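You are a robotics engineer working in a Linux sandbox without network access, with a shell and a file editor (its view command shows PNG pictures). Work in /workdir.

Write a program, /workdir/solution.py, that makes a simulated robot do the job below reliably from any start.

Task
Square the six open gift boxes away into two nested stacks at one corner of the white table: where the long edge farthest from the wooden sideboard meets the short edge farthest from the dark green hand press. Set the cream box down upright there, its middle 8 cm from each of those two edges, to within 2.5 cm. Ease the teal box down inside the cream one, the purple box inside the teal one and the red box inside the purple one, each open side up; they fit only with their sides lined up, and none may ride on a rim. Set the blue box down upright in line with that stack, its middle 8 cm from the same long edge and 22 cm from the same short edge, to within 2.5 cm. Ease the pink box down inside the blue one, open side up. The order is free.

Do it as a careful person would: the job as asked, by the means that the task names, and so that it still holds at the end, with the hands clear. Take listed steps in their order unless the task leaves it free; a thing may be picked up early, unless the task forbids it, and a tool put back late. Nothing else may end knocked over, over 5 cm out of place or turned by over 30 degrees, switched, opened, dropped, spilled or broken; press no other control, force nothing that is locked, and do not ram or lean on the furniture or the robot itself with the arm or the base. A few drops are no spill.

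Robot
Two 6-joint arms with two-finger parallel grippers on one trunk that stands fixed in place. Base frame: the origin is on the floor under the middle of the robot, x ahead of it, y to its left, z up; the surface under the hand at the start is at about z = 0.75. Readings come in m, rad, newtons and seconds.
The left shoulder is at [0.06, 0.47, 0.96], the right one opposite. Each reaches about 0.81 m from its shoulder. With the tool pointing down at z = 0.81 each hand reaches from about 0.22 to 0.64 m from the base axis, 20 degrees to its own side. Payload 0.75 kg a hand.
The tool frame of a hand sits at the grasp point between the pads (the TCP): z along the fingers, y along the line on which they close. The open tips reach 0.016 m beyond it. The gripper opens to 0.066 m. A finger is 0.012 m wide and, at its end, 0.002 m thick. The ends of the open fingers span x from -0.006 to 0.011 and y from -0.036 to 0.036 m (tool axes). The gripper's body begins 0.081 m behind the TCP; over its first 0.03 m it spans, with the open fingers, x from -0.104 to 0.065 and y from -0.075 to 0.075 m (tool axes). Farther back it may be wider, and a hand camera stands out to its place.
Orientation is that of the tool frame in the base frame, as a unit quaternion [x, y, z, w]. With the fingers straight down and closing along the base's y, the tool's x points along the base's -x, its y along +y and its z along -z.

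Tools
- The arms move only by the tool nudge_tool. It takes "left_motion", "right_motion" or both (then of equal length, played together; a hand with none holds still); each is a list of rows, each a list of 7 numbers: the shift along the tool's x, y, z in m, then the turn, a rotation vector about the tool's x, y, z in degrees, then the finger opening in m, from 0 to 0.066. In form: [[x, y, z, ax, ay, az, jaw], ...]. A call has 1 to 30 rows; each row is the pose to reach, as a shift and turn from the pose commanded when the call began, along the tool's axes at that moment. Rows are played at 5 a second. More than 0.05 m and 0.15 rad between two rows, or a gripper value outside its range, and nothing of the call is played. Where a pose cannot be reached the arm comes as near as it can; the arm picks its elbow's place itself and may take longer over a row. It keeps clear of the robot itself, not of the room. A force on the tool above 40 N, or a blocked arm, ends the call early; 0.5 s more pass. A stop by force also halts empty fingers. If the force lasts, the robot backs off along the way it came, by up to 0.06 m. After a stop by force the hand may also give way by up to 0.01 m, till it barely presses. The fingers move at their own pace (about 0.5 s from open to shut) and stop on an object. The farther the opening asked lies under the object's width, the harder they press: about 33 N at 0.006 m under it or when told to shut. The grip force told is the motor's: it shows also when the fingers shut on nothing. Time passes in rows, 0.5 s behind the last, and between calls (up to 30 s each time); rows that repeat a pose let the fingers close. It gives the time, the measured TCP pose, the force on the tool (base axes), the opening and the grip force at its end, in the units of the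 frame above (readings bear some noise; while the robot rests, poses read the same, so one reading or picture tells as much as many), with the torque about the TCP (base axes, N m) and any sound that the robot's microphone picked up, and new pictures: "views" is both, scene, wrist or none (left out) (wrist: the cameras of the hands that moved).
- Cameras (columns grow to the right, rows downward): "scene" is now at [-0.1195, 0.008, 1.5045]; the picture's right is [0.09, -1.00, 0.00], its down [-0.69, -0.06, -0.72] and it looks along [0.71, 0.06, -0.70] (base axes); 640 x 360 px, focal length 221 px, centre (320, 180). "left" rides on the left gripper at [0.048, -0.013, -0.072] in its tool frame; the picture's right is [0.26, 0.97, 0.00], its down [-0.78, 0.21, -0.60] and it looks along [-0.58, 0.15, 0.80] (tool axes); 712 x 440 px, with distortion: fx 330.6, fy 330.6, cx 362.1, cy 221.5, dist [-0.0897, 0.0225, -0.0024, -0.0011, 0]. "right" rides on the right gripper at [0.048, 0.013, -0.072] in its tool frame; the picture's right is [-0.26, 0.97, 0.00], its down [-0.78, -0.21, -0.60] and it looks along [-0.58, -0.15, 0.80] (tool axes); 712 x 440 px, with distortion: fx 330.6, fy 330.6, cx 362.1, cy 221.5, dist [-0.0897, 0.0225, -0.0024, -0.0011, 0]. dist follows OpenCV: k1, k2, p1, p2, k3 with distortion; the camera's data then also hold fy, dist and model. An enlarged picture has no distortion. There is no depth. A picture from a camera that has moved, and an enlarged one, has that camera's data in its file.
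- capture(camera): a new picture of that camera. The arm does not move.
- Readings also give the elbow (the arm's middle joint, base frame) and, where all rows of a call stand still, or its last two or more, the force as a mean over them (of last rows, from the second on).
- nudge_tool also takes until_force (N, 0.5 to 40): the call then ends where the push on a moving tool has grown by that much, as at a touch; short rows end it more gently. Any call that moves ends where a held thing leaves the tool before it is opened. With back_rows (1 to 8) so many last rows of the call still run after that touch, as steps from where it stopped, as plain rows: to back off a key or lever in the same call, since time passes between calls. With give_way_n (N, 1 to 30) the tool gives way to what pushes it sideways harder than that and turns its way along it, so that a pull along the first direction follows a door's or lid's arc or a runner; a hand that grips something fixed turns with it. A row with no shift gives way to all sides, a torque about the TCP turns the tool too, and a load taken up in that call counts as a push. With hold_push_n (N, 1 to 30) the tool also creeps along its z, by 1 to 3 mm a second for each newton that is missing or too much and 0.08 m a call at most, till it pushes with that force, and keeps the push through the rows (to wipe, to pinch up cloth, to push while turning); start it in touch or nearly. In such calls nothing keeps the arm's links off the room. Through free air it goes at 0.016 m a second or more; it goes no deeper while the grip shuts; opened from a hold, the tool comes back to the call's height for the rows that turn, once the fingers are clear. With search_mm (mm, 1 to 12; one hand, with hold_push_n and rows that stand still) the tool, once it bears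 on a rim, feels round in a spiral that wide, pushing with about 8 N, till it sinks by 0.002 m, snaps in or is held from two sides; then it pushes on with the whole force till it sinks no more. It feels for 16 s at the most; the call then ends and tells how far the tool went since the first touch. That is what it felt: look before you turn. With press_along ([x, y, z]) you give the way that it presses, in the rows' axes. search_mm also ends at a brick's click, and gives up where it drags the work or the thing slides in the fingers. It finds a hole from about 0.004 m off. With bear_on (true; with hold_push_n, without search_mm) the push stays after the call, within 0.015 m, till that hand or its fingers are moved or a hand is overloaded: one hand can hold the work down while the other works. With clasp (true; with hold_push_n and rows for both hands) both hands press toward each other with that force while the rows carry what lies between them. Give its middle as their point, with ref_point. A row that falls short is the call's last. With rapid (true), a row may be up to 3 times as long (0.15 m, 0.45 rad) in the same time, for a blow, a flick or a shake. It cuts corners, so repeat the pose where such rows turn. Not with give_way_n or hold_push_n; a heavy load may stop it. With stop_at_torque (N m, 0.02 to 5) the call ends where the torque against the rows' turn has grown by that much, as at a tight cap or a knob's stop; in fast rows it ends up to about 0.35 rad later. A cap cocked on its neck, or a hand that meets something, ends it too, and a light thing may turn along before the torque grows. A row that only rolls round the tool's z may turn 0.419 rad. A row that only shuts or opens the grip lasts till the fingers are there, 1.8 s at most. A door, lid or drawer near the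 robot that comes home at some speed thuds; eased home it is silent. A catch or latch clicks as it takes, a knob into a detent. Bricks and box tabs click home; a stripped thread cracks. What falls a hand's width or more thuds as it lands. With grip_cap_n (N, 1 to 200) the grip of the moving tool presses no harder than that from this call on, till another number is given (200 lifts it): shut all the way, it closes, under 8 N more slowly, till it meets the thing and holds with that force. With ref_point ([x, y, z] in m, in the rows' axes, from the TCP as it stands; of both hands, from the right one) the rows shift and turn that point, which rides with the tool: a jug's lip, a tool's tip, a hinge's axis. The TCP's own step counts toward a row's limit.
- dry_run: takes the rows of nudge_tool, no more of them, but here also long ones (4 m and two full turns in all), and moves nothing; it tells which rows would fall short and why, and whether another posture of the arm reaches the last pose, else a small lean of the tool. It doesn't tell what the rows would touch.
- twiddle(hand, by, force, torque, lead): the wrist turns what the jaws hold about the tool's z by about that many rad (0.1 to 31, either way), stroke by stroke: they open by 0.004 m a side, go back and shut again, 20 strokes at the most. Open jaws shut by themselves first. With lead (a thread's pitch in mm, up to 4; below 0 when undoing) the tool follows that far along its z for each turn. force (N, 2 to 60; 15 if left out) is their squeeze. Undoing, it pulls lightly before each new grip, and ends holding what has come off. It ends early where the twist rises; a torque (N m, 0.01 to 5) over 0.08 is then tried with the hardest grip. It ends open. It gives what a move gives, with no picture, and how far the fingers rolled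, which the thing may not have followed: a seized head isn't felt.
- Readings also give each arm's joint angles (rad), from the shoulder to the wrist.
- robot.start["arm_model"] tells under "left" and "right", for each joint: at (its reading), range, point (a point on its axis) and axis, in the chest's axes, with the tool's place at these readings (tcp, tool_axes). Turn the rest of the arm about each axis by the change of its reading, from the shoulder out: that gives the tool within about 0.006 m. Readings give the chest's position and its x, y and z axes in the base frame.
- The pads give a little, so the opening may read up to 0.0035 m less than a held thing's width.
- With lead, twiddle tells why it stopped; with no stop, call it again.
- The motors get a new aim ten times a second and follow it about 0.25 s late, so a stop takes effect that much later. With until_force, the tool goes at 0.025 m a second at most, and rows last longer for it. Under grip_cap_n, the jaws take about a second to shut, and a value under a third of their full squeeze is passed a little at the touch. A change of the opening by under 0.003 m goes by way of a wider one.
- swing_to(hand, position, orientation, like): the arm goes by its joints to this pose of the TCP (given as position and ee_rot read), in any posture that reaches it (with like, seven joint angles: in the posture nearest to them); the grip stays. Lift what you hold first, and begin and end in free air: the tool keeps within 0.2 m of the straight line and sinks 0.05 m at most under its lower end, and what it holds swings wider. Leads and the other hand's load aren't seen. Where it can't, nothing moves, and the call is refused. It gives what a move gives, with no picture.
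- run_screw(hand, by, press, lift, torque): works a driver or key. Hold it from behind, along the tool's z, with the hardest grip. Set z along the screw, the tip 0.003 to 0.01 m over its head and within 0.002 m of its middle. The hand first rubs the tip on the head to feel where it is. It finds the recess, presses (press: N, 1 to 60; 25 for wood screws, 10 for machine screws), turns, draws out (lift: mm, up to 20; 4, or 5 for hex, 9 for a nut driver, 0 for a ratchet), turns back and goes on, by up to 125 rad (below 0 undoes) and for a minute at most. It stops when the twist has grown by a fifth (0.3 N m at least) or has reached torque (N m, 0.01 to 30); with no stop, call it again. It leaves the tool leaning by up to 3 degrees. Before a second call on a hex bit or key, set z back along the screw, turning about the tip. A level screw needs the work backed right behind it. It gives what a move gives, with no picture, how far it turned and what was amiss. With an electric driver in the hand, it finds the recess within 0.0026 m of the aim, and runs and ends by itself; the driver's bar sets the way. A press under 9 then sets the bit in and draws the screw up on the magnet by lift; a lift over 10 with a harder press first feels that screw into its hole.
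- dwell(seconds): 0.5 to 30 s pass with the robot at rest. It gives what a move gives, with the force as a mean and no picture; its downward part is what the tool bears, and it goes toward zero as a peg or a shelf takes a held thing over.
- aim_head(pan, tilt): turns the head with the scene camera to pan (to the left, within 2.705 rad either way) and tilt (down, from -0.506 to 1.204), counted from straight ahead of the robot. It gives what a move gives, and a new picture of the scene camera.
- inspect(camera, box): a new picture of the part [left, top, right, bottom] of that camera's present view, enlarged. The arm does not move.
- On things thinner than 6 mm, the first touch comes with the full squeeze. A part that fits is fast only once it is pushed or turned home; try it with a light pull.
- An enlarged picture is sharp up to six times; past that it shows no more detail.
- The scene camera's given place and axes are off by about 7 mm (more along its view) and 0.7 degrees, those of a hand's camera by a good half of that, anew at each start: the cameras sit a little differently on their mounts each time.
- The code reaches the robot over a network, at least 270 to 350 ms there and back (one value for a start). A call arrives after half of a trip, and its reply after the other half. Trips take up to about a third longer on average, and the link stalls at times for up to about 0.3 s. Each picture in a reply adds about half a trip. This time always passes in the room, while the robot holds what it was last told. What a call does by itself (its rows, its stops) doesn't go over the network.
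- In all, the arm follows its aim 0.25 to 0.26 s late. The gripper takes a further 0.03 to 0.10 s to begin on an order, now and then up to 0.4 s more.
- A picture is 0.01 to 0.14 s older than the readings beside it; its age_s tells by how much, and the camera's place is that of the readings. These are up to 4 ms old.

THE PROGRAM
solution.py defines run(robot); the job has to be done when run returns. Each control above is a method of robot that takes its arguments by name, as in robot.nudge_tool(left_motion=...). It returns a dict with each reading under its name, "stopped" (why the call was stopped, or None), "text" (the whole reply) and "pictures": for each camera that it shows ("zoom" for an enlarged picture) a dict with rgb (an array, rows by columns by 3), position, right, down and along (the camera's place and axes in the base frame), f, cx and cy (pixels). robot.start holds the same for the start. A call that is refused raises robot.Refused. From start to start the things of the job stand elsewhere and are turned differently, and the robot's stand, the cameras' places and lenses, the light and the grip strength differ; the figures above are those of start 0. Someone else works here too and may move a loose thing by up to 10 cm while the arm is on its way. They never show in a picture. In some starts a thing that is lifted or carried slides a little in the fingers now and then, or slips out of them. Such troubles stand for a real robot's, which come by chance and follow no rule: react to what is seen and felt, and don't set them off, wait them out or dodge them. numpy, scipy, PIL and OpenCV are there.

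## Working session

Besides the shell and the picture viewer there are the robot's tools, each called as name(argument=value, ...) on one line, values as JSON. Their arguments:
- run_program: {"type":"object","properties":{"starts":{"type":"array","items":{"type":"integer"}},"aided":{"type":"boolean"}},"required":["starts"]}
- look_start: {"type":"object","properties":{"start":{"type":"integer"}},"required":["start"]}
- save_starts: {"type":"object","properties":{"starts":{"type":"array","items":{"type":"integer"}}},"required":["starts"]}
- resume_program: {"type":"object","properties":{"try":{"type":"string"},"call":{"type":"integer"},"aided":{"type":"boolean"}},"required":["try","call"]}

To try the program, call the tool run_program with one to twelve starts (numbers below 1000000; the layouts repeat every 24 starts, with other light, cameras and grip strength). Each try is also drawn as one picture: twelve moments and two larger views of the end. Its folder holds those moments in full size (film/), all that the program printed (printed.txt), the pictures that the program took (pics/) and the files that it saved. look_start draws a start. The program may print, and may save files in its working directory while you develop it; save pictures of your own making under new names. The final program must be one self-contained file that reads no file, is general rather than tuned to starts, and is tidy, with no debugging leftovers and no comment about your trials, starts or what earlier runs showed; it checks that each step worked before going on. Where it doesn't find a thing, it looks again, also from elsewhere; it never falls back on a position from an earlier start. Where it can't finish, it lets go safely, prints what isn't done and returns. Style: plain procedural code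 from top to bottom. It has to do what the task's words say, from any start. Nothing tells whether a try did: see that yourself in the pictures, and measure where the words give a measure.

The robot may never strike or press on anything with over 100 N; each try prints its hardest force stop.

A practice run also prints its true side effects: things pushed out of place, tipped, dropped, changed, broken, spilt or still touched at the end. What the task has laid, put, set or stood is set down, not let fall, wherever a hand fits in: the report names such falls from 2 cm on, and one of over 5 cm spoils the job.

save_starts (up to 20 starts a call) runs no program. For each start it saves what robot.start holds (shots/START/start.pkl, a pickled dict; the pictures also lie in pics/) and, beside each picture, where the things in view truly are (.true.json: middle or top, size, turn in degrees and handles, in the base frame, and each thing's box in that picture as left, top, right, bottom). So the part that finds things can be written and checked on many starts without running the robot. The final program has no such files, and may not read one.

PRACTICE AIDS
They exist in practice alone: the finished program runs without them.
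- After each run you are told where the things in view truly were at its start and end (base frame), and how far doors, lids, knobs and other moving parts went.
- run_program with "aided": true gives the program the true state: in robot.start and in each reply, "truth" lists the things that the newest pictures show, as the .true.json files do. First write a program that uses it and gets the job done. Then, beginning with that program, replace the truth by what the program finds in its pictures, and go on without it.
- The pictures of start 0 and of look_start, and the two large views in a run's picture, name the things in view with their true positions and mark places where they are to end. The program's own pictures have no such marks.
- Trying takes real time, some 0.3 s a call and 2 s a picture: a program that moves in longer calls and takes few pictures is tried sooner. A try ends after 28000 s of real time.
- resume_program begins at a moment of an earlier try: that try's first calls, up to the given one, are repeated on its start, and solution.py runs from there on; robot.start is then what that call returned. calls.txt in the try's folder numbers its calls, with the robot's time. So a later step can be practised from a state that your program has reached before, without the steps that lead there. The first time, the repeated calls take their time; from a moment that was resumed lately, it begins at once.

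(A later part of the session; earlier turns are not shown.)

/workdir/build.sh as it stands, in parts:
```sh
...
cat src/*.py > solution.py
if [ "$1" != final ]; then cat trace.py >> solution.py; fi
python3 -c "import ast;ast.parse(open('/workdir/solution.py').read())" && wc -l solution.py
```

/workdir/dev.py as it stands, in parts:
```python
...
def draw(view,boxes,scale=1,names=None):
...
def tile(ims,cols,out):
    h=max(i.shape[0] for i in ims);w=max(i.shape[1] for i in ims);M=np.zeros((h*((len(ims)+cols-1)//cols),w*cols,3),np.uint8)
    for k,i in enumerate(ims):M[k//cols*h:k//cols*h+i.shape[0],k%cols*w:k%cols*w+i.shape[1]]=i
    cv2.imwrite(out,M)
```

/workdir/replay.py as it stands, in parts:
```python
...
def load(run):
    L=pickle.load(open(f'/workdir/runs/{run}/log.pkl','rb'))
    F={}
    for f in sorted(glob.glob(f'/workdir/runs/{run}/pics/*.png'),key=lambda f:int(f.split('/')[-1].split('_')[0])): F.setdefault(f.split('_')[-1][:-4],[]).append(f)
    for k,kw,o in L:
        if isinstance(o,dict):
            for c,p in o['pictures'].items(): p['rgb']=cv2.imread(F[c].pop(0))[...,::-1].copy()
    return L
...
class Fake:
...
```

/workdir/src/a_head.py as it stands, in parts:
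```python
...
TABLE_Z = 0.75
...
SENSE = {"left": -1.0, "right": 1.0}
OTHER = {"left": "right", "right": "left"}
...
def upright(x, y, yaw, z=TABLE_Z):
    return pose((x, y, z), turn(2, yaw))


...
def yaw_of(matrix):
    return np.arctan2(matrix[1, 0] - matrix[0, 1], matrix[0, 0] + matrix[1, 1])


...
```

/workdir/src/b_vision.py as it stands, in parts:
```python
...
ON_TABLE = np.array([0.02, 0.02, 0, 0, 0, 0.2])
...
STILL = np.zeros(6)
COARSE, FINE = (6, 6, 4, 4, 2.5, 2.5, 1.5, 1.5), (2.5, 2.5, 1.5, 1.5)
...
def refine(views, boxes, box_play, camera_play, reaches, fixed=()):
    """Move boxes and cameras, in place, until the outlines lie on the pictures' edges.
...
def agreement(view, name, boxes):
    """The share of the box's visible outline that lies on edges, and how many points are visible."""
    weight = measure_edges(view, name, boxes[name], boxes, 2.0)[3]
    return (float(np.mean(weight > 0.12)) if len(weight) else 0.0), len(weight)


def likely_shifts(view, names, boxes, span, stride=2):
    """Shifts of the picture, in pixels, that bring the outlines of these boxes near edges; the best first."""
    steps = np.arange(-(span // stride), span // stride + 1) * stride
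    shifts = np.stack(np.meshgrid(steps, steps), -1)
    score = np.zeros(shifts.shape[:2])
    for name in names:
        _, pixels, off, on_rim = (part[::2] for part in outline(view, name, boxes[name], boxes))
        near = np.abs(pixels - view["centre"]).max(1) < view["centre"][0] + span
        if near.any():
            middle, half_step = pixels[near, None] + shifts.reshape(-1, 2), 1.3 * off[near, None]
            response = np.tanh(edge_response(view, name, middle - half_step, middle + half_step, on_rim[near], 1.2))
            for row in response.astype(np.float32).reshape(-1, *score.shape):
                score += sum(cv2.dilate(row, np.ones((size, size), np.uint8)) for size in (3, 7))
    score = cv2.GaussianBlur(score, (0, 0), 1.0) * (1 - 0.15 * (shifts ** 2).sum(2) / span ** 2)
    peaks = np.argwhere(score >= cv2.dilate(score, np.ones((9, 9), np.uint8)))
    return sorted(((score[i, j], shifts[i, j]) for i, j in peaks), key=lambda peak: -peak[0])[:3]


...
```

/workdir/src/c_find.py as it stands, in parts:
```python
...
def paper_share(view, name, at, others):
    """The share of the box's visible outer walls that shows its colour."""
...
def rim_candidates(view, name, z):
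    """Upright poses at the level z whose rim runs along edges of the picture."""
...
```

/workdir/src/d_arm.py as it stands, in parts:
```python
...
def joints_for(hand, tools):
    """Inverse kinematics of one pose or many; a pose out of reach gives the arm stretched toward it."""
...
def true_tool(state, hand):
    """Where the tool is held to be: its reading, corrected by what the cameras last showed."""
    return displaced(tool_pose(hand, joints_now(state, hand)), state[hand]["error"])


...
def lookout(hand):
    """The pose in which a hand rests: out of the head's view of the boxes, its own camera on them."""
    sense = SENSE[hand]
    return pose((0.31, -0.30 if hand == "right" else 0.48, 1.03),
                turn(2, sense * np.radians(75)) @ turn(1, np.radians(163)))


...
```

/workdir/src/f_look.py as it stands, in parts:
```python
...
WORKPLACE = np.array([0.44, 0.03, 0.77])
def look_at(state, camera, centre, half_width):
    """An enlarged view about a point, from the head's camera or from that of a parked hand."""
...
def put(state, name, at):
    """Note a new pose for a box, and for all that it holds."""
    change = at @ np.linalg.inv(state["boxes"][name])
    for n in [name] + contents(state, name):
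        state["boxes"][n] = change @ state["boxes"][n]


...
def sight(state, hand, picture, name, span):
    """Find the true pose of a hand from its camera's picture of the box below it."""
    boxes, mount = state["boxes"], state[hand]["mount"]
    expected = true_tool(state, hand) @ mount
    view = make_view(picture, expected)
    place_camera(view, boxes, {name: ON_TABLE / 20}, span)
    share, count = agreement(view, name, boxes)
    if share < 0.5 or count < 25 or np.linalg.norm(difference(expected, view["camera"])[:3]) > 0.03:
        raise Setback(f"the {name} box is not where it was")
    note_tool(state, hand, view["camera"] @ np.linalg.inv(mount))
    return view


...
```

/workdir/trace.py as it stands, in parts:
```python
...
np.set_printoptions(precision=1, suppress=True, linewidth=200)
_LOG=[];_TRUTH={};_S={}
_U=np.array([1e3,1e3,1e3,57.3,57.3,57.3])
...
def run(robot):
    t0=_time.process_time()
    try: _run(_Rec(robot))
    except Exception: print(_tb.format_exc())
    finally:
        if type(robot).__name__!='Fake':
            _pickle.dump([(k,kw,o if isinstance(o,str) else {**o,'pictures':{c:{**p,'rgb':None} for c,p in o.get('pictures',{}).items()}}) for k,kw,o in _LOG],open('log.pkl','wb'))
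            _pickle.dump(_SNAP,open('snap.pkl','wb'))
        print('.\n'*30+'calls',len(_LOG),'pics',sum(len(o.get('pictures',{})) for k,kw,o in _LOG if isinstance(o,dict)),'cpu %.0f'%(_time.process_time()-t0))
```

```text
truly, at the end (base frame, m): large gift box middle [0.303, 0.251, 0.771], turned 90.0 degrees; table front strip top [0.36, -0.65, 0.75], turned -90.0 degrees; wide gift box middle [0.305, 0.251, 0.777], turned -90.0 degrees; spare box top [0.303, 0.251, 0.754], turned 90.0 degrees; tall gift box middle [0.306, 0.251, 0.786], turned 91.0 degrees; stock box top [0.305, 0.251, 0.758], turned -90.0 degrees; small gift box middle [0.305, 0.252, 0.78], turned -180.0 degrees; stock box top [0.306, 0.251, 0.762], turned 91.0 degrees; medium gift box middle [0.311, 0.106, 0.773], turned -90.0 degrees; small gift box middle [0.311, 0.106, 0.772], turned -90.0 degrees; stock box top [0.311, 0.106, 0.754], turned -90.0 degrees; stray pony bead middle [0.535, -0.25, 0.752], turned -90.0 degrees; finger ring middle [0.583, -0.31, 0.76], turned -90.0 degrees; finger ring middle [0.584, -0.341, 0.76], turned -50.0 degrees; ring dish middle [0.585, -0.325, 0.762], turned -90.0 degrees; white triangle scoop middle [0.55, -0.477, 0.77], turned 116.0 degrees
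truly, parts that move: uv lamp start key slides from 0 (shut) to 2 (open) mm: -0 at the start, -0 to -0 on the way, -0 at the end; uv lamp tray slides from 0 (shut) to 95 (open) mm: 0 at the start, 0 to 0 on the way, 0 at the end
.4 -4.1 -4.8  0.8 -2.5 -2.8] miss [-1.3  2.7 58.3 -0.6 -0.4 -0.3]
#328   sight pink 0.80:95 err [ 1.6 -4.7 -3.5  0.5 -2.6 -3. ] miss [-0.8  2.7 30.6  0.1  0.2 -0.2]
#329   sight pink 0.58:77 err [ 1.1 -3.9 -3.7  0.4 -2.2 -3.1] miss [ 0.4  0.3  0.3 -0.3  0.5 -0.1]
#330   grip pink 0.60:90 w 54.0 change [ 0.4 -0.2 -0.2 -0.3  0.2  0. ] depth 20.2 wall -38.5
#331   grip pink 0.73:85 w 54.0 change [ 0.2 -0.   0.1 -0.1  0.3 -0. ] depth 20.1 wall -38.5
#332   grip pink 0.72:86 w 54.0 change [ 0.2  0.1 -0.5  2.   0.2 -0. ] depth 20.5 wall -39.1
#334   watch pink 0.87:78/0.91:81 rel xy [ 1.4 -4.5] over rim [31.5 29.  29.  31.5] yaw 0.4 host 0.78:85/0.98:93[314.1 104.4] TRUE [ 2. -4.] z 29 yaw 0 tilt 2 err [ 2.1 -5.9 -3.   0.9 -1.9 -3. ]
#337   watch pink 0.92:64/0.79:72 rel xy [-0.3  0.2] over rim [12.2 12.  12.  12.3] yaw -0.2 host 0.75:67/0.99:70[314.2 104.4] TRUE [0. 0.] z 11 yaw -1 tilt 1 err [ 1.8 -5.8 -3.1  0.9 -1.7 -3.1]
#340   watch pink 0.98:63/0.81:69 rel xy [-0.1 -0.2] over rim [4.8 4.9 4.5 4.5] yaw -0.3 host 0.75:65/0.98:63[314.3 104.3] TRUE [0. 0.] z 4 yaw -1 tilt 1 err [ 2.3 -5.7 -2.8  1.  -2.  -3.2]
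#343   watch pink 0.79:77/0.79:72 rel xy [ 0.4 -0.1] over rim [-3.7 -3.6 -3.9 -4. ] yaw -0.1 host 0.76:83/1.00:83[314.  104.2] TRUE [0. 0.] z -5 yaw -1 tilt 1 err [ 2.1 -6.  -2.9  0.9 -2.2 -3.2]
#346   watch pink 0.67:55/0.97:64 rel xy [ 1.3 -0.8] over rim [-20.8 -21.9 -22.1 -21. ] yaw -0.3 host 0.80:92/0.99:77[313.8 104.3] TRUE [1. 0.] z -22 yaw -1 tilt 1 err [ 2.2 -5.7 -3.   0.2 -2.1 -3.4]
#349   watch pink 0.70:53/0.66:32 rel xy [0.8 0.2] over rim [-42.2 -42.  -42.5 -42.8] yaw 0.1 host 0.76:100/0.99:85[313.6 104.4] TRUE [0. 0.] z -43 yaw 0 tilt 0 err [ 1.5 -5.8 -2.5  0.6 -2.2 -3.3]
#359 survey t=706 corner [234. 328.] {'teal': 'cream', 'purple': 'teal', 'red': 'purple', 'pink': 'blue'} errL [ 2.6 -2.9 -9.8  1.9  0.  -2.4] errR [ 5.6  3.9 -0.6  0.  -0.1  3.2]
      red [309.7 249.2 760.5] 0.8 tilt 0.0 0.61:77/0.46:56/0.47:68/0.95:75/0.97:35
      pink [315.2 104.9 753.5] -0.2 tilt 0.0 0.67:115/0.64:88/0.64:78/0.97:61/0.80:113
      purple [309.5 247.6 757. ] 0.7 tilt 0.0 0.72:102/0.99:77/0.57:116/0.99:99/1.00:50
      teal [307.9 247.6 753.5] 0.4 tilt 0.0 0.88:43/1.00:29/0.76:68/0.97:39/1.00:29
      blue [314.5 104.5 750. ] -0.3 tilt 0.0 0.73:142/0.85:111/0.87:142/0.86:77/0.89:142
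      cream [306.5 248.1 750. ] 0.4 tilt 0.0 0.71:134/0.79:47/0.72:106/0.80:132/0.89:83
.
.
.
.
.
.
.
.
.
.
.
.
.
.
.
.
.
.
.
.
.
.
.
.
.
.
.
.
.
.
calls 360 pics 250 cpu 85

start 18: the program ran to its end; ended at 310 s after 119 calls; force stops 0; side effects: none; picture: runs/013_start18/film.png
truly, at the start (base frame, m): large gift box middle [0.304, -0.038, 0.771], turned -101.0 degrees; table front strip top [0.36, -0.75, 0.75], turned -90.0 degrees; wide gift box middle [0.453, 0.172, 0.773], turned 174.0 degrees; spare box top [0.304, -0.038, 0.754], turned -101.0 degrees; tall gift box middle [0.441, 0.012, 0.778], turned -163.0 degrees; stock box top [0.453, 0.172, 0.754], turned 174.0 degrees; small gift box middle [0.378, -0.276, 0.768], turned 149.0 degrees; stock box top [0.441, 0.012, 0.754], turned -163.0 degrees; medium gift box middle [0.601, 0.191, 0.773], turned -84.0 degrees; small gift box middle [0.47, -0.125, 0.768], turned 85.0 degrees; stock box top [0.601, 0.191, 0.754], turned -84.0 degrees; resin pendant middle [0.563, -0.196, 0.752], turned -60.0 degrees; resin pendant middle [0.563, -0.126, 0.752], turned -110.0 degrees; resin pendant middle [0.573, -0.161, 0.752], turned -85.0 degrees; metal bangle middle [0.575, -0.29, 0.753], turned -90.0 degrees; ring dish middle [0.585, -0.425, 0.762], turned -90.0 degrees
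truly, at the end (base frame, m): large gift box middle [0.302, -0.038, 0.771], turned -102.0 degrees; table front strip top [0.36, -0.75, 0.75], turned -90.0 degrees; wide gift box middle [0.453, 0.172, 0.773], turned 174.0 degrees; spare box top [0.302, -0.038, 0.754], turned -102.0 degrees; tall gift box middle [0.441, 0.012, 0.778], turned -163.0 degrees; stock box top [0.453, 0.172, 0.754], turned 174.0 degrees; small gift box middle [0.378, -0.276, 0.768], turned 149.0 degrees; medium gift box middle [0.601, 0.191, 0.773], turned -84.0 degrees; small gift box middle [0.47, -0.125, 0.768], turned 85.0 degrees; resin pendant middle [0.563, -0.126, 0.752], turned -110.0 degrees; resin pendant middle [0.573, -0.161, 0.752], turned -85.0 degrees; resin pendant middle [0.563, -0.196, 0.752], turned -60.0 degrees; stray pony bead middle [0.535, -0.35, 0.752], turned -90.0 degrees; uv lamp start key middle [0.68, -0.03, 0.829], slid to -0.0 (shut 0.0, open 0.002); metal bangle middle [0.575, -0.29, 0.753], turned -90.0 degrees; uv lamp tray middle [0.688, 0.01, 0.768], slid to 0.0 (shut 0.0, open 0.095)
truly, parts that move: uv lamp start key slides from 0 (shut) to 2 (open) mm: -0 at the start, -0 to -0 on the way, -0 at the end; uv lamp tray slides from 0 (shut) to 95 (open) mm: 0 at the start, 0 to 0 on the way, 0 at the end
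 tilt 0.0 0.88:141/0.83:94/0.92:142
      cream [307.9 -37.8 750. ] -11.2 tilt 0.0 0.82:158/0.52:85/0.68:91
#87 SHIFT cream -> [312.5 147.3] left cost 0.0 lean 0 q [ 1.1  0.8  1.3 -0.   1.1 -2.3] [ 0.8  0.4  2.  -0.   0.7 -2.3] mount [ 0.1 -4.8 -1.8] {-1: 6, 1: 2}
#88   sight cream 0.92:117 err [5.1 6.6 1.5 0.8 2.7 3.2] miss [ 4.1 13.7 92.4  3.9  0.4  1.3]
#89   sight cream 0.98:99 err [5.1 6.5 1.5 0.8 2.8 3.2] miss [-0.3  0.1 48.1 -0.1  0.4  0.1]
#90   sight cream 0.86:88 err [4.8 6.5 0.4 0.8 2.6 3.3] miss [-1.   0.6 25.6 -0.3 -0.4  0.1]
#91   sight cream 0.66:64 err [5.  6.  1.5 0.8 2.2 3.4] miss [ 0.2  2.7 -0.9  0.6 -0.1  0.1]
#92   grip cream 0.76:41 w 2.1 change [ 0.1 -0.6  0.   0.1  0.1  0. ] depth 14.9 wall -1.2
#93   grip cream 0.62:39 w 2.1 change [-0.3 -0.5 -0.6  1.3  0.  -0. ] depth 15.5 wall -1.5
#94   grip cream 0.71:41 w 2.1 change [ 0.  -0.   0.2 -0.   0.1  0. ] depth 15.3 wall -1.6
SETBACK the cream box or the one below it is not seen where it should be
#106 survey t=269 corner [231.6 226.4] {} errL [ 2.6 -6.3  2.2 -2.8  2.   1.5] errR [ 8.2  2.8 -3.9 -2.5 -2.2  0.1]
      red [ 385.2 -272.4  750. ] -29.7 tilt 0.0 0.96:142/0.72:142/0.00:0
      pink [ 475.  -122.1  750. ] -3.9 tilt 0.0 0.87:142/0.56:109/0.96:142
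      purple [444.4  13.7 750. ] 17.3 tilt 0.0 0.60:141/0.73:132/0.73:142
      teal [455.3 172.4 750. ] -5.8 tilt 0.0 0.82:142/0.70:142/0.84:124
      blue [602.3 192.9 750. ] 6.6 tilt 0.0 0.89:141/0.81:93/0.92:142
      cream [308.  -37.1 750. ] -11.1 tilt 0.0 0.81:158/0.52:88/0.70:93
#106 SHIFT cream -> [312.5 147.3] left cost 0.0 lean 0 q [ 1.1  0.8  1.3 -0.   1.1 -2.3] [ 0.8  0.4  2.  -0.   0.7 -2.3] mount [ 0.1 -4.8 -1.8] {-1: 7, 1: 2}
#107   sight cream 0.90:113 err [3.9 6.5 0.7 1.1 2.7 3.1] miss [ 1.6 12.2 90.1  3.8  0.7  1.4]
#108   sight cream 0.94:100 err [4.9 7.  0.8 1.  2.7 3.3] miss [ 0.1 -0.7 49.  -0.   0.2  0.3]
#109   sight cream 0.93:89 err [5.3 7.1 0.4 0.6 2.5 3.5] miss [-0.2  0.  24.4 -0.3 -0.2  0.1]
#110   sight cream 0.75:63 err [5.  6.5 0.7 0.7 2.  3.4] miss [-1.1  0.2 -1.1  0.3 -0.5 -0.1]
#111   grip cream 0.72:40 w 2.1 change [-0.1 -0.  -1.1 -0.3 -0.1  0. ] depth 16.2 wall -1.3
#112   grip cream 0.66:35 w 2.1 change [-0.1 -0.1 -0.5  0.5  0.2  0. ] depth 16.7 wall -1.5
#113   grip cream 0.79:38 w 2.1 change [0.1 0.1 0.6 0.1 0.2 0. ] depth 16.1 wall -1.4
SETBACK the cream box or the one below it is not seen where it should be
.
.
.
.
.
.
.
.
.
.
.
.
.
.
.
.
.
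.
.
.
.
.
.
.
.
.
.
.
.
.
calls 120 pics 81 cpu 34

start 19: the program ran to its end; ended at 445 s after 229 calls; force stops 0; side effects: none; picture: runs/013_start19/film.png
truly, at the start (base frame, m): large gift box middle [0.288, -0.025, 0.771], turned 56.0 degrees; table front strip top [0.36, -0.7, 0.75], turned -90.0 degrees; wide gift box middle [0.467, 0.229, 0.773], turned 104.0 degrees; spare box top [0.288, -0.025, 0.754], turned 56.0 degrees; tall gift box middle [0.434, 0.047, 0.778], turned 17.0 degrees; stock box top [0.467, 0.229, 0.754], turned 104.0 degrees; small gift box middle [0.377, -0.166, 0.768], turned 93.0 degrees; stock box top [0.434, 0.047, 0.754], turned 17.0 degrees; medium gift box middle [0.579, 0.098, 0.773], turned 84.0 degrees; small gift box middle [0.481, -0.073, 0.768], turned 14.0 degrees; stock box top [0.579, 0.098, 0.754], turned 84.0 degrees; resin pendant middle [0.563, -0.076, 0.752], turned -110.0 degrees; resin pendant middle [0.563, -0.145, 0.752], turned -60.0 degrees; resin pendant middle [0.573, -0.111, 0.752], turned -85.0 degrees
truly, at the end (base frame, m): large gift box middle [0.316, 0.198, 0.771], turned 91.0 degrees; table front strip top [0.36, -0.7, 0.75], turned -90.0 degrees; wide gift box middle [0.314, 0.197, 0.777], turned 91.0 degrees; spare box top [0.316, 0.198, 0.754], turned 91.0 degrees; tall gift box middle [0.313, 0.197, 0.786], turned 0.0 degrees; stock box top [0.314, 0.197, 0.758], turned 91.0 degrees; small gift box middle [0.312, 0.197, 0.78], turned 91.0 degrees; stock box top [0.313, 0.197, 0.762], turned 0.0 degrees; medium gift box middle [0.31, 0.055, 0.773], turned 90.0 degrees; small gift box middle [0.309, 0.056, 0.772], turned 90.0 degrees; stock box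 top [0.31, 0.055, 0.754], turned 90.0 degrees; stray pony bead middle [0.535, -0.3, 0.752], turned -90.0 degrees; finger ring middle [0.583, -0.36, 0.76], turned -90.0 degrees; metal bangle middle [0.575, -0.24, 0.753], turned -90.0 degrees; ring dish middle [0.585, -0.375, 0.762], turned -90.0 degrees; finger ring middle [0.584, -0.391, 0.76], turned -50.0 degrees
truly, parts that move: uv lamp tray slides from 0 (shut) to 95 (open) mm: 0 at the start, 0 to 0 on the way, 0 at the end; uv lamp start key slides from 0 (shut) to 2 (open) mm: -0 at the start, -0 to -0 on the way, -0 at the end; cleaner start key slides from 0 (shut) to 2 (open) mm: -0 at the start, -0 to -0 on the way, -0 at the end
18.7  0.7 -3.5 -3.7  6.9] miss [-3.4  0.7  0.5  0.1 -0.4  0.1]
#198   sight pink 0.73:71 err [-3.  18.8  1.3 -3.5 -3.7  6.9] miss [-1.8 -0.4 -2.5 -0.2 -0.1 -0.2]
#199   sight pink 0.69:70 err [-3.9 18.4 -0.  -3.6 -3.6  6.9] miss [ 0.9 -2.  -1.9  0.1  0.2 -0.3]
#200   grip pink 0.76:83 w 51.0 change [ 0.3 -0.8 -0.6 -0.5  0.5 -0.1] depth 20.2 wall -34.4
#201   grip pink 0.55:78 w 51.2 change [ 0.   0.1 -0.3 -0.2  0.5 -0. ] depth 20.5 wall -34.6
#202   grip pink 0.77:74 w 51.4 change [ 0.1 -0.1  0.3 -0.  -0.3  0. ] depth 20.2 wall -34.4
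#204   watch pink 0.90:72/0.89:57 rel xy [-0.7 -4.5] over rim [21.1 20.2 19.3 20.1] yaw -0.5 host 0.82:84/0.91:46[308.   67.7] TRUE [-1. -4.] z 22 yaw 0 tilt 1 err [-4.9 14.6 -6.6 -2.  -4.4  6.6]
#207   watch pink 0.94:70/0.86:58 rel xy [-0.3 -1.3] over rim [11.1 10.5 10.6 11.2] yaw 0.2 host 0.85:75/0.95:41[307.9  67.7] TRUE [-1. -1.] z 13 yaw 0 tilt 0 err [-4.5 13.9 -7.3 -2.  -4.7  6.5]
#210   watch pink 0.95:64/0.93:57 rel xy [0.9 0.4] over rim [4.1 3.6 3.6 4.1] yaw 0.0 host 0.88:65/0.95:40[308.   67.7] TRUE [0. 1.] z 6 yaw 0 tilt 0 err [-4.4 14.2 -7.5 -1.9 -4.8  6.6]
#213   watch pink 0.95:73/0.89:57 rel xy [ 0.2 -1.6] over rim [-5.1 -5.6 -5.4 -4.9] yaw -0.1 host 0.88:96/0.75:60[307.8  67.3] TRUE [ 0. -2.] z -4 yaw 0 tilt 1 err [-6.  13.9 -7.5 -2.  -5.1  6.7]
#216   watch pink 1.00:56/0.89:56 rel xy [-0.2 -1.4] over rim [-24.2 -23.9 -23.2 -23.5] yaw -0.0 host 0.81:96/0.78:74[307.7  65.5] TRUE [-1. -2.] z -23 yaw 0 tilt 1 err [-5.7 13.7 -7.7 -2.2 -5.   6.9]
#219   watch pink 1.00:42/0.88:8 rel xy [-1.4  0.9] over rim [-42.1 -42.3 -42.5 -42.3] yaw -0.2 host 0.87:86/0.93:46[307.6  64.7] TRUE [-1.  1.] z -43 yaw 0 tilt 1 err [-6.2 14.1 -5.6 -1.6 -5.4  6.8]
#229 survey t=440 corner [228. 288.] {'teal': 'cream', 'purple': 'teal', 'red': 'purple', 'pink': 'blue'} errL [-5.7  7.4 -6.8  1.2  0.9 -1. ] errR [-0.3 12.5 -2.4 -5.  -3.3  5.3]
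      red [310.3 206.6 760.5] 0.9 tilt 0.0 0.94:78/0.24:71/0.57:61/1.00:78/1.00:78
      pink [306.6  66.  753.5] 0.3 tilt 0.0 0.97:99/0.33:84/0.58:81/1.00:99/1.00:99
      purple [309.4 205.3 757. ] 0.5 tilt 0.0 0.91:101/0.72:116/0.78:113/0.82:101/0.81:99
      teal [310.1 205.3 753.5] 0.9 tilt 0.0 0.93:56/0.93:83/0.78:80/0.70:56/0.70:50
      blue [307.5  64.9 750. ] 0.4 tilt 0.0 0.89:142/0.77:118/0.93:132/0.93:142/0.93:142
      cream [311.9 206.3 750. ] 1.0 tilt 0.0 0.81:145/0.82:116/0.69:110/0.78:145/0.82:128
.
.
.
.
.
.
.
.
.
.
.
.
.
.
.
.
.
.
.
.
.
.
.
.
.
.
.
.
.
.
calls 230 pics 165 cpu 54
```

```bash
cd /workdir && python3 - <<'EOF'
p='trace.py';s=open(p).read()
s=s.replace("_LOG=[];","""import builtins as _b
_OUT=[]
def print(*a,**k):
    _OUT.append(' '.join(str(x) for x in a))
_LOG=[];""")
s=s.replace("""        print('.\\n'*30+'calls'""","""            open('trace.txt','w').write('\\n'.join(_OUT)+'\\n')
        _b.print(_OUT[-1][:100] if not _OUT[-1].startswith('  ') else '','setbacks',sum('SETBACK' in o for o in _OUT),'calls'""")
open(p,'w').write(s)
EOF
tail -n 4 trace.py; for s in 9 11 12 13 14 15 16 17 18 19; do echo == $s; grep -E 'SHIFT|SETBACK|missing|STOP|REFUSED|Error' runs/013_start$s/printed.txt | sed 's/ q .*//; s/SETBACK the/   !/; s/ box or the one below it is not seen where it should be/ watch/; s/ box is not where it was/ sight/; s/SHIFT //' | tr '\n' ';' | cut -c1-1200; echo; done
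```

```text
            _pickle.dump([(k,kw,o if isinstance(o,str) else {**o,'pictures':{c:{**p,'rgb':None} for c,p in o.get('pictures',{}).items()}}) for k,kw,o in _LOG],open('log.pkl','wb'))
            _pickle.dump(_SNAP,open('snap.pkl','wb'))
            open('trace.txt','w').write('\n'.join(_OUT)+'\n')
        _b.print(_OUT[-1][:100] if not _OUT[-1].startswith('  ') else '','setbacks',sum('SETBACK' in o for o in _OUT),'calls',len(_LOG),'pics',sum(len(o.get('pictures',{})) for k,kw,o in _LOG if isinstance(o,dict)),'cpu %.0f'%(_time.process_time()-t0))
== 9
#8 cream -> [355.4 241. ] left cost 0.0 lean 0;#31 teal -> cream left cost 0.0 lean 0;#64 purple -> teal left cost 2.1 lean 16;#97 red -> purple left cost 4.7 lean 20;#130 blue -> [353.4 101. ] left cost 1.9 lean 24;   ! blue watch;#151 blue -> [353.4 101. ] left cost 1.8 lean 24;   ! blue watch;#171 blue -> [353.4 101. ] left cost 1.8 lean 24;   ! blue watch;#191 blue -> [353.4 101. ] left cost 1.7 lean 24;   ! blue watch;#211 blue -> [353.4 101. ] left cost 1.7 lean 24;   ! blue watch;#231 blue -> [353.4 101. ] left cost 1.7 lean 24;   ! blue watch;

== 11
#8 cream -> [344.3 255.6] left cost 0.0 lean 0;   ! cream sight;#16 cream -> [344.3 255.6] left cost 0.0 lean 0;#39 teal -> cream left cost 0.0 lean 0;#72 purple -> teal left cost 0.0 lean 0;#105 red -> purple left cost 2.1 lean 12;#139 blue -> [345.8 115.6] left cost 3.4 lean 24;#163 pink -> [337.1  -4.5] right cost 2.3 lean 16;#190 pink -> blue left cost 0.5 lean 4;

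== 12
#8 cream -> [316.7 191.6] left cost 0.0 lean 0;   ! cream sight;missing;

== 13
#8 cream -> [356. 144.] left cost 2.0 lean 24;#31 teal -> cream left cost 0.1 lean 0;   ! teal sight;#39 teal -> cream left cost 0.5 lean 8;#72 purple -> teal left cost 7.2 lean 32;   ! purple watch;#95 purple -> teal left cost 6.9 lean 32;   ! purple watch;#118 purple -> teal left cost 6.7 lean 32;   ! purple watch;#141 purple -> teal left cost 6.4 lean 32;   ! purple watch;#164 purple -> teal left cost 6.3 lean 32;   ! purple watch;

== 14
#8 cream -> [312. 204.] left cost 0.1 lean 0;#31 teal -> cream left cost 0.0 lean 0;#64 purple -> teal left cost 0.3 lean 8;   ! purple watch;#90 purple -> teal left cost 0.3 lean 8;   ! purple watch;#116 purple -> teal left cost 0.3 lean 8;   ! purple watch;#142 purple -> teal left cost 0.3 lean 8;   ! purple watch;#169 purple -> teal left cost 0.3 lean 8;   ! purple watch;#195 purple -> teal left cost 0.3 lean 8;   ! purple watch;

== 15
#8 cream -> [366. 194.] left cost 0.0 lean 0;#31 teal -> cream left cost 0.0 lean 0;   ! teal watch;#56 teal -> cream left cost 0.0 lean 0;   ! teal watch;#81 teal -> cream left cost 0.0 lean 0;   ! teal watch;#106 teal -> cream left cost 0.1 lean 0;   ! teal watch;#131 teal -> cream left cost 0.0 lean 0;   ! teal watch;#156 teal -> cream left cost 0.0 lean 0;   ! teal watch;

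== 16
#8 cream -> [299.4 195.9] left cost 0.0 lean 0;   ! cream box is not between the fingers;   STOP 15 stopped in row 1 (left hand): the held thing left the tool; the commanded pose is now the measured one;   ! left arm was stopped: stopped in row 1 (left hand): the held thing left the tool; the commanded pose is now the measured one;#21 cream -> [299.4 195.9] left cost 0.0 lean 0;#44 teal -> cream left cost 0.0 lean 0;#79 purple -> teal left cost 0.0 lean 0;#112 red -> [287.6 -64. ] right cost 2.0 lean 0;#136 red -> purple left cost 1.9 lean 12;#169 blue -> [298.4  55.9] left cost 1.0 lean 16;#193 pink -> blue right cost 2.0 lean 12;

== 17
#8 cream -> [314. 248.] left cost 0.0 lean 0;#31 teal -> cream left cost 0.0 lean 0;#64 purple -> teal left cost 0.2 lean 0;#97 red -> purple left cost 1.4 lean 8;   ! red watch;#135 red -> purple left cost 1.3 lean 8;   ! red watch;#171 red -> purple left cost 1.2 lean 8;   ! red watch;#208 red -> purple left cost 1.0 lean 8;   ! red watch;#244 red -> purple left cost 1.0 lean 8;#277 blue -> [314. 108.] left cost 0.0 lean 0;#301 pink -> [304. -12.] right cost 1.0 lean 16;#325 pink -> blue left cost 0.2 lean 4;

== 18
#8 cream -> [312.5 147.3] left cost 0.0 lean 0;   ! cream watch;#28 cream -> [312.5 147.3] left cost 0.0 lean 0;   ! cream watch;#47 cream -> [312.5 147.3] left cost 0.0 lean 0;   ! cream watch;#68 cream -> [312.5 147.3] left cost 0.0 lean 0;   ! cream watch;#87 cream -> [312.5 147.3] left cost 0.0 lean 0;   ! cream watch;#106 cream -> [312.5 147.3] left cost 0.0 lean 0;   ! cream watch;

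== 19
#8 cream -> [308. 208.] left cost 0.1 lean 0;#38 teal -> cream left cost 0.0 lean 0;#74 purple -> teal left cost 0.0 lean 0;#107 red -> [298. -52.] right cost 1.6 lean 0;#132 red -> purple left cost 1.5 lean 12;#166 blue -> [308.  68.] left cost 1.8 lean 24;#193 pink -> blue right cost 4.0 lean 16;
```

```bash
cd /workdir && cat > snap.py <<'EOF'
"""Offline access to snapshots: state at the entry of survey/sight/check_grip/watch_load, with a fake robot that replays the next calls."""
import pickle,copy,replay,dev,numpy as np
from dev import *
U=np.array([1e3]*3+[57.3]*3)
_C={}
def get(run):
    if run not in _C:
        _C.clear();_C[run]=(replay.load(run),pickle.load(open(f'/workdir/runs/{run}/snap.pkl','rb')))
    return _C[run]
def state_at(run,k):
    L,S=get(run);n,tag,st,args=S[k];st=copy.deepcopy(st)
    st['robot']=replay.Fake(L);st['robot'].i=n
    for c,e in st['eyes'].items(): e['image']=np.zeros((360,640,3) if c=='scene' else (440,712,3),np.float32)
    return st,args,n
def find(run,tag,call=None):
    return [k for k,s in enumerate(get(run)[1]) if s[1]==tag and (call is None or s[0]==call)]
def failing(run,tag):
    S=get(run)[1];return [k for k in find(run,tag) if k+1==len(S) or S[k+1][1]=='survey']
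EOF
cat > t12.py <<'EOF'
import snap,dev,sys
from snap import *
G=vars(dev);ims=[]
oc=G['clearly_seen'];cap=[]
def c(views,name,boxes):
    cap.append((views,name,dict(boxes),[agreement(v,name,boxes) for v in views]));return oc(views,name,boxes)
G['clearly_seen']=c
for s in (9,13,14,15,17,18):
    run=f'013_start{s}'
    for k in failing(run,'watch_load'):
        st,args,n=state_at(run,k);cap.clear()
        try: G['watch_load'](st,*args)
        except Setback:
            print(run,n,args,[(c[1],np.round(c[3],2).tolist()) for c in cap])
            first=cap[0]
            ims+=[draw(v,first[2],1) for v in first[0]];break
ims=[cv2.resize(i,(712,420),interpolation=cv2.INTER_AREA) for i in ims]
tile(ims[:6],2,'v/a.png');tile(ims[6:],2,'v/b.png')
EOF
python3 t12.py
```

```text
013_start9 138 ['left', 'blue', None] [('blue', [[0.16, 58.0], [0.11, 112.0]]), ('blue', [[0.75, 60.0], [0.06, 122.0]])]
013_start13 82 ['left', 'purple', 'teal'] [('purple', [[0.91, 67.0], [0.85, 85.0]]), ('teal', [[0.45, 33.0], [0.74, 27.0]]), ('purple', [[0.45, 64.0], [0.1, 117.0]])]
013_start14 77 ['left', 'purple', 'teal'] [('purple', [[0.76, 67.0], [0.87, 90.0]]), ('teal', [[1.0, 6.0], [1.0, 9.0]]), ('purple', [[0.6, 67.0], [0.24, 92.0]])]
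013_start15 44 ['left', 'teal', 'cream'] [('teal', [[0.97, 73.0], [0.82, 61.0]]), ('cream', [[0.82, 57.0], [0.31, 42.0]]), ('teal', [[0.7, 87.0], [0.3, 80.0]])]
013_start17 122 ['left', 'red', 'purple'] [('red', [[0.79, 14.0], [0.47, 15.0]]), ('red', [[1.0, 8.0], [0.14, 28.0]])]
013_start18 16 ['left', 'cream', None] [('cream', [[0.38, 134.0], [0.7, 98.0]]), ('cream', [[0.61, 139.0], [0.1, 115.0]])]
```

View /workdir/v/a.png

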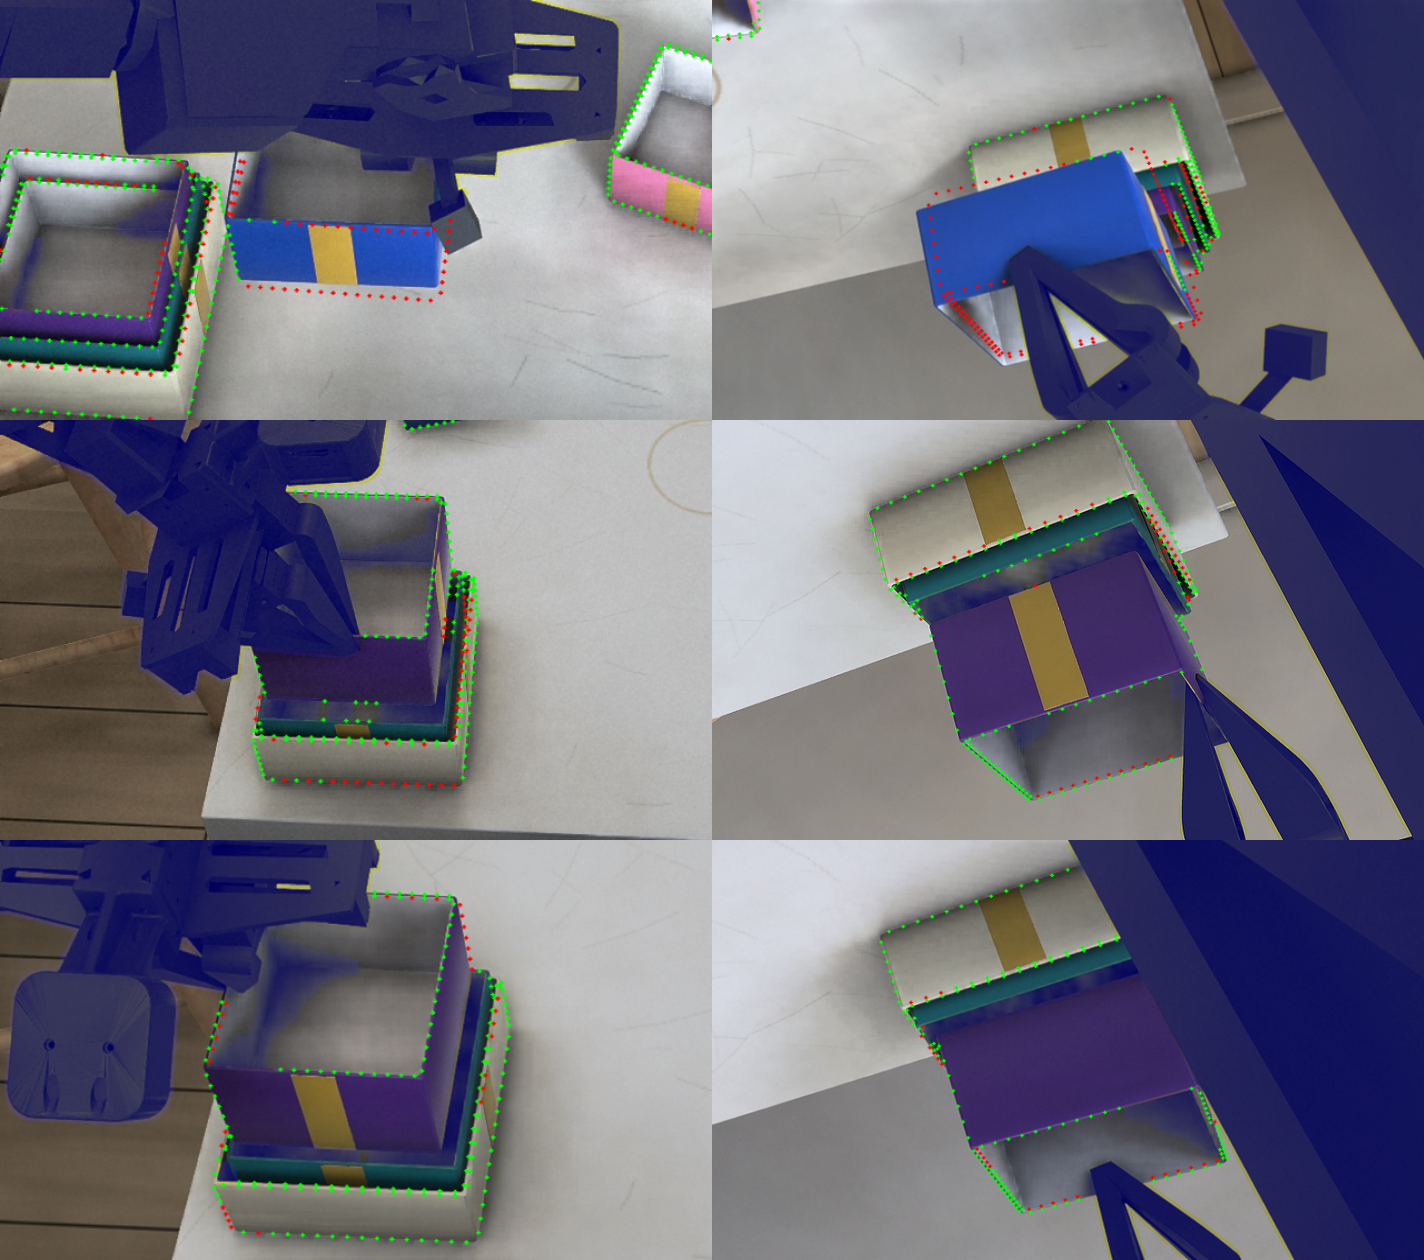

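View /workdir/v/b.png

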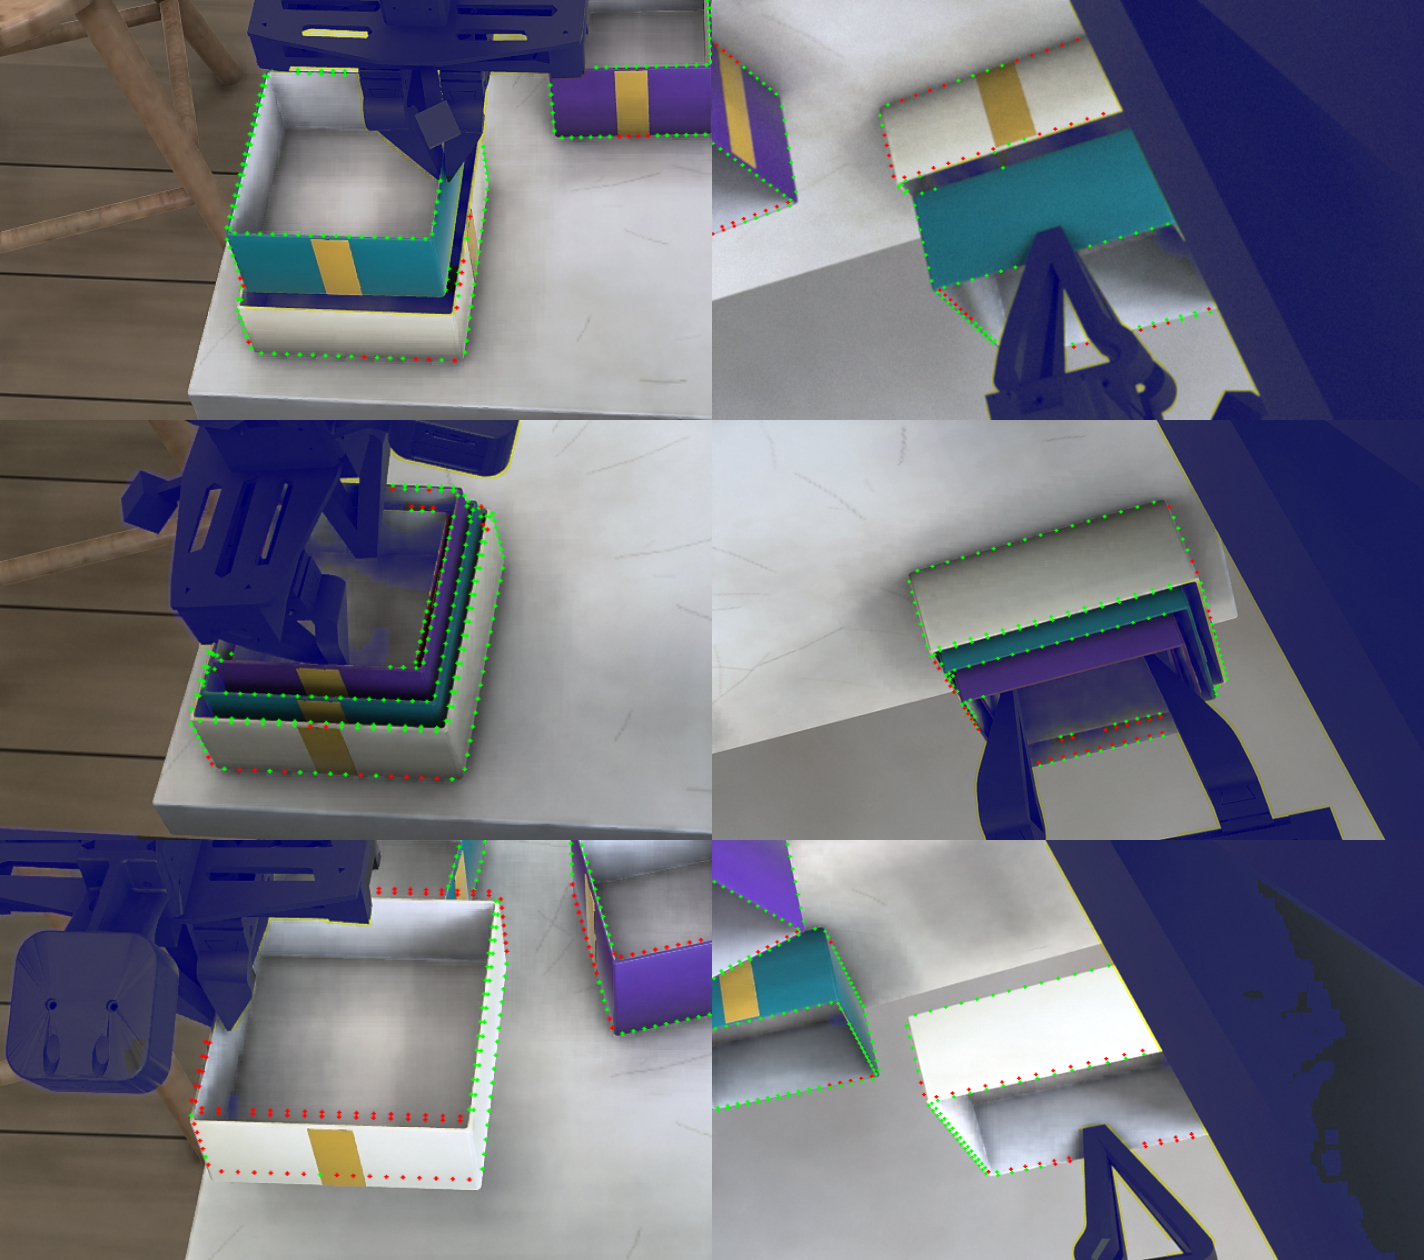

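```bash
cd /workdir && cat > t13.py <<'EOF'
import snap,dev,sys
from snap import *
for s,call in ((9,138),(13,82),(14,77),(15,44),(18,16)):
    run=f'013_start{s}';k=find(run,'watch_load',call)[0]
    st,(hand,name,host),n=state_at(run,k);boxes=st['boxes']
    put(st,name,true_tool(st,hand)@np.linalg.inv(st[hand]['grip']))
    views=[look_at(st,c,boxes[name][:3,3],0.15) for c in('scene',OTHER[hand])]
    print(s,[[(round(a,1),b.tolist()) for a,b in likely_shifts(v,[name],boxes,54)] for v in views],[v['f'] for v in views],[v['image'].shape for v in views])
ims=[]
for s in (14,9,18,11):
    L=get(f'013_start{s}')[0]
    ims+=[L[c][2]['pictures'][h]['rgb'][...,::-1] for c,h in ((4,'left'),(5,'right'))]
tile([cv2.resize(i,None,fx=.6,fy=.6,interpolation=cv2.INTER_AREA) for i in ims],4,'v/a.png')
EOF
python3 t13.py
```

```text
9 [[(np.float64(54.3), [-10, -12]), (np.float64(30.1), [-18, 20]), (np.float64(29.6), [-46, -14])], [(np.float64(0.0), [-54, -54]), (np.float64(0.0), [-52, -54]), (np.float64(0.0), [-50, -54])]] [1585.4, 1126.1] [(360, 640, 3), (443, 712, 3)]
13 [[(np.float64(65.8), [0, 0]), (np.float64(31.1), [44, 2]), (np.float64(10.4), [40, 42])], [(np.float64(0.0), [-54, -54]), (np.float64(0.0), [-52, -54]), (np.float64(0.0), [-50, -54])]] [1375.2, 1285.4] [(360, 640, 3), (443, 712, 3)]
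14 [[(np.float64(68.6), [-2, 0]), (np.float64(29.5), [24, 2]), (np.float64(26.4), [46, 2])], [(np.float64(0.0), [-54, -54]), (np.float64(0.0), [-52, -54]), (np.float64(0.0), [-50, -54])]] [1622.3, 1305.2] [(360, 640, 3), (443, 712, 3)]
15 [[(np.float64(81.9), [-2, 0]), (np.float64(43.5), [-12, 48]), (np.float64(35.6), [32, 0])], [(np.float64(0.0), [-54, -54]), (np.float64(0.0), [-52, -54]), (np.float64(0.0), [-50, -54])]] [1472.7, 1339.1] [(360, 640, 3), (443, 712, 3)]
18 [[(np.float64(113.4), [4, 12]), (np.float64(58.5), [10, -36]), (np.float64(40.3), [-26, -40])], [(np.float64(0.0), [-54, -54]), (np.float64(0.0), [-52, -54]), (np.float64(0.0), [-50, -54])]] [1646.5, 1100.6] [(360, 640, 3), (443, 712, 3)]
```

View /workdir/v/a.png

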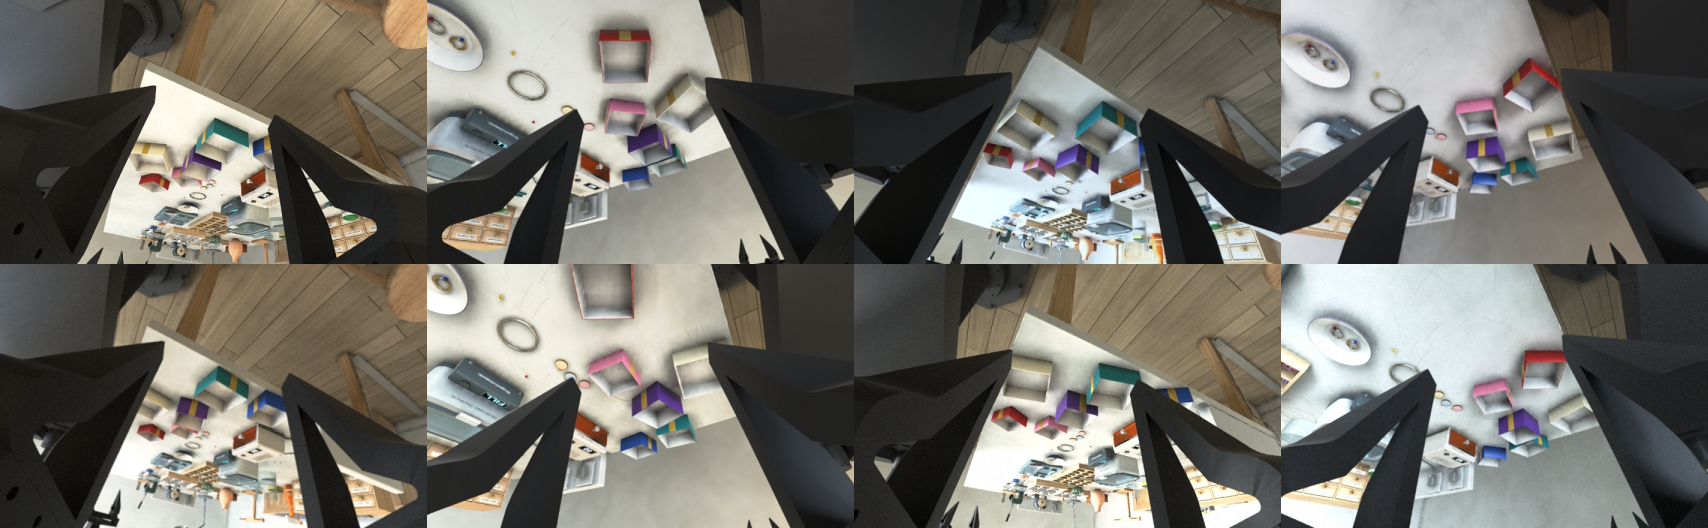

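```bash
cd /workdir && python3 - <<'EOF'
p='src/b_vision.py';s=open(p).read()
s=s.replace('''near = np.abs(pixels - view["centre"]).max(1) < view["centre"][0] + span''','''near = ((pixels > -span) & (pixels < np.add(view["free"].shape[::-1], span))).all(1)''')
open(p,'w').write(s)
p='src/d_arm.py';s=open(p).read()
s=s.replace("np.radians(75)","np.radians(86)")
open(p,'w').write(s)
EOF
cat > t13.py <<'EOF'
import snap,dev,sys
from snap import *
for h in SENSE: print(joints_for(h,lookout(h)))
run='013_start12';k=find(run,'survey')[-1];st,_,n=state_at(run,k);L=get(run)[0]
print([(i,L[i][0]) for i in range(n,len(L))])
st['robot'].i=13
v=look_at(st,'scene',WORKPLACE,0.45)
B=dict(st['boxes']);del B['cream']
c=rim_candidates(v,'cream',TABLE_Z)
for sc,at in c[:6]: print(sc,at[:2,3],np.degrees(yaw_of(at)),paper_share(v,'cream',at,B))
B['cream']=upright(0.339,-0.047,np.radians(7))
refine([v],B,{'cream':ON_TABLE},[STILL],COARSE);print(agreement(v,'cream',B),paper_share(v,'cream',B['cream'],B),B['cream'][:2,3])
cv2.imwrite('v/a.png',np.vstack([draw(v,B,2),cv2.resize(L[14][2]['pictures']['zoom']['rgb'][...,::-1].copy(),None,fx=2,fy=2)]))
EOF
python3 t13.py
```

```text
[-0.27 -0.33  2.04  0.29  1.49 -1.8 ]
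[ 0.43 -0.28  2.    0.27  1.29 -1.13]
[(10, 'nudge_tool'), (11, 'nudge_tool'), (12, 'nudge_tool'), (13, 'swing_to'), (14, 'inspect'), (15, 'inspect'), (16, 'inspect')]
0.81022006 [ 0.34 -0.05] 5.0 0.3333333333333333
0.6806687 [ 0.32 -0.05] 5.0 0.1111111111111111
0.61918586 [ 0.77 -0.44] 0.0 0.5757575757575758
0.6047934 [0.46 0.22] 85.0 0.0
0.60479295 [ 0.31 -0.05] 5.0 0.0
0.57413477 [0.43 0.22] 85.0 0.1111111111111111
(0.7988505747126436, 174) 0.5 [ 0.34 -0.05]
```

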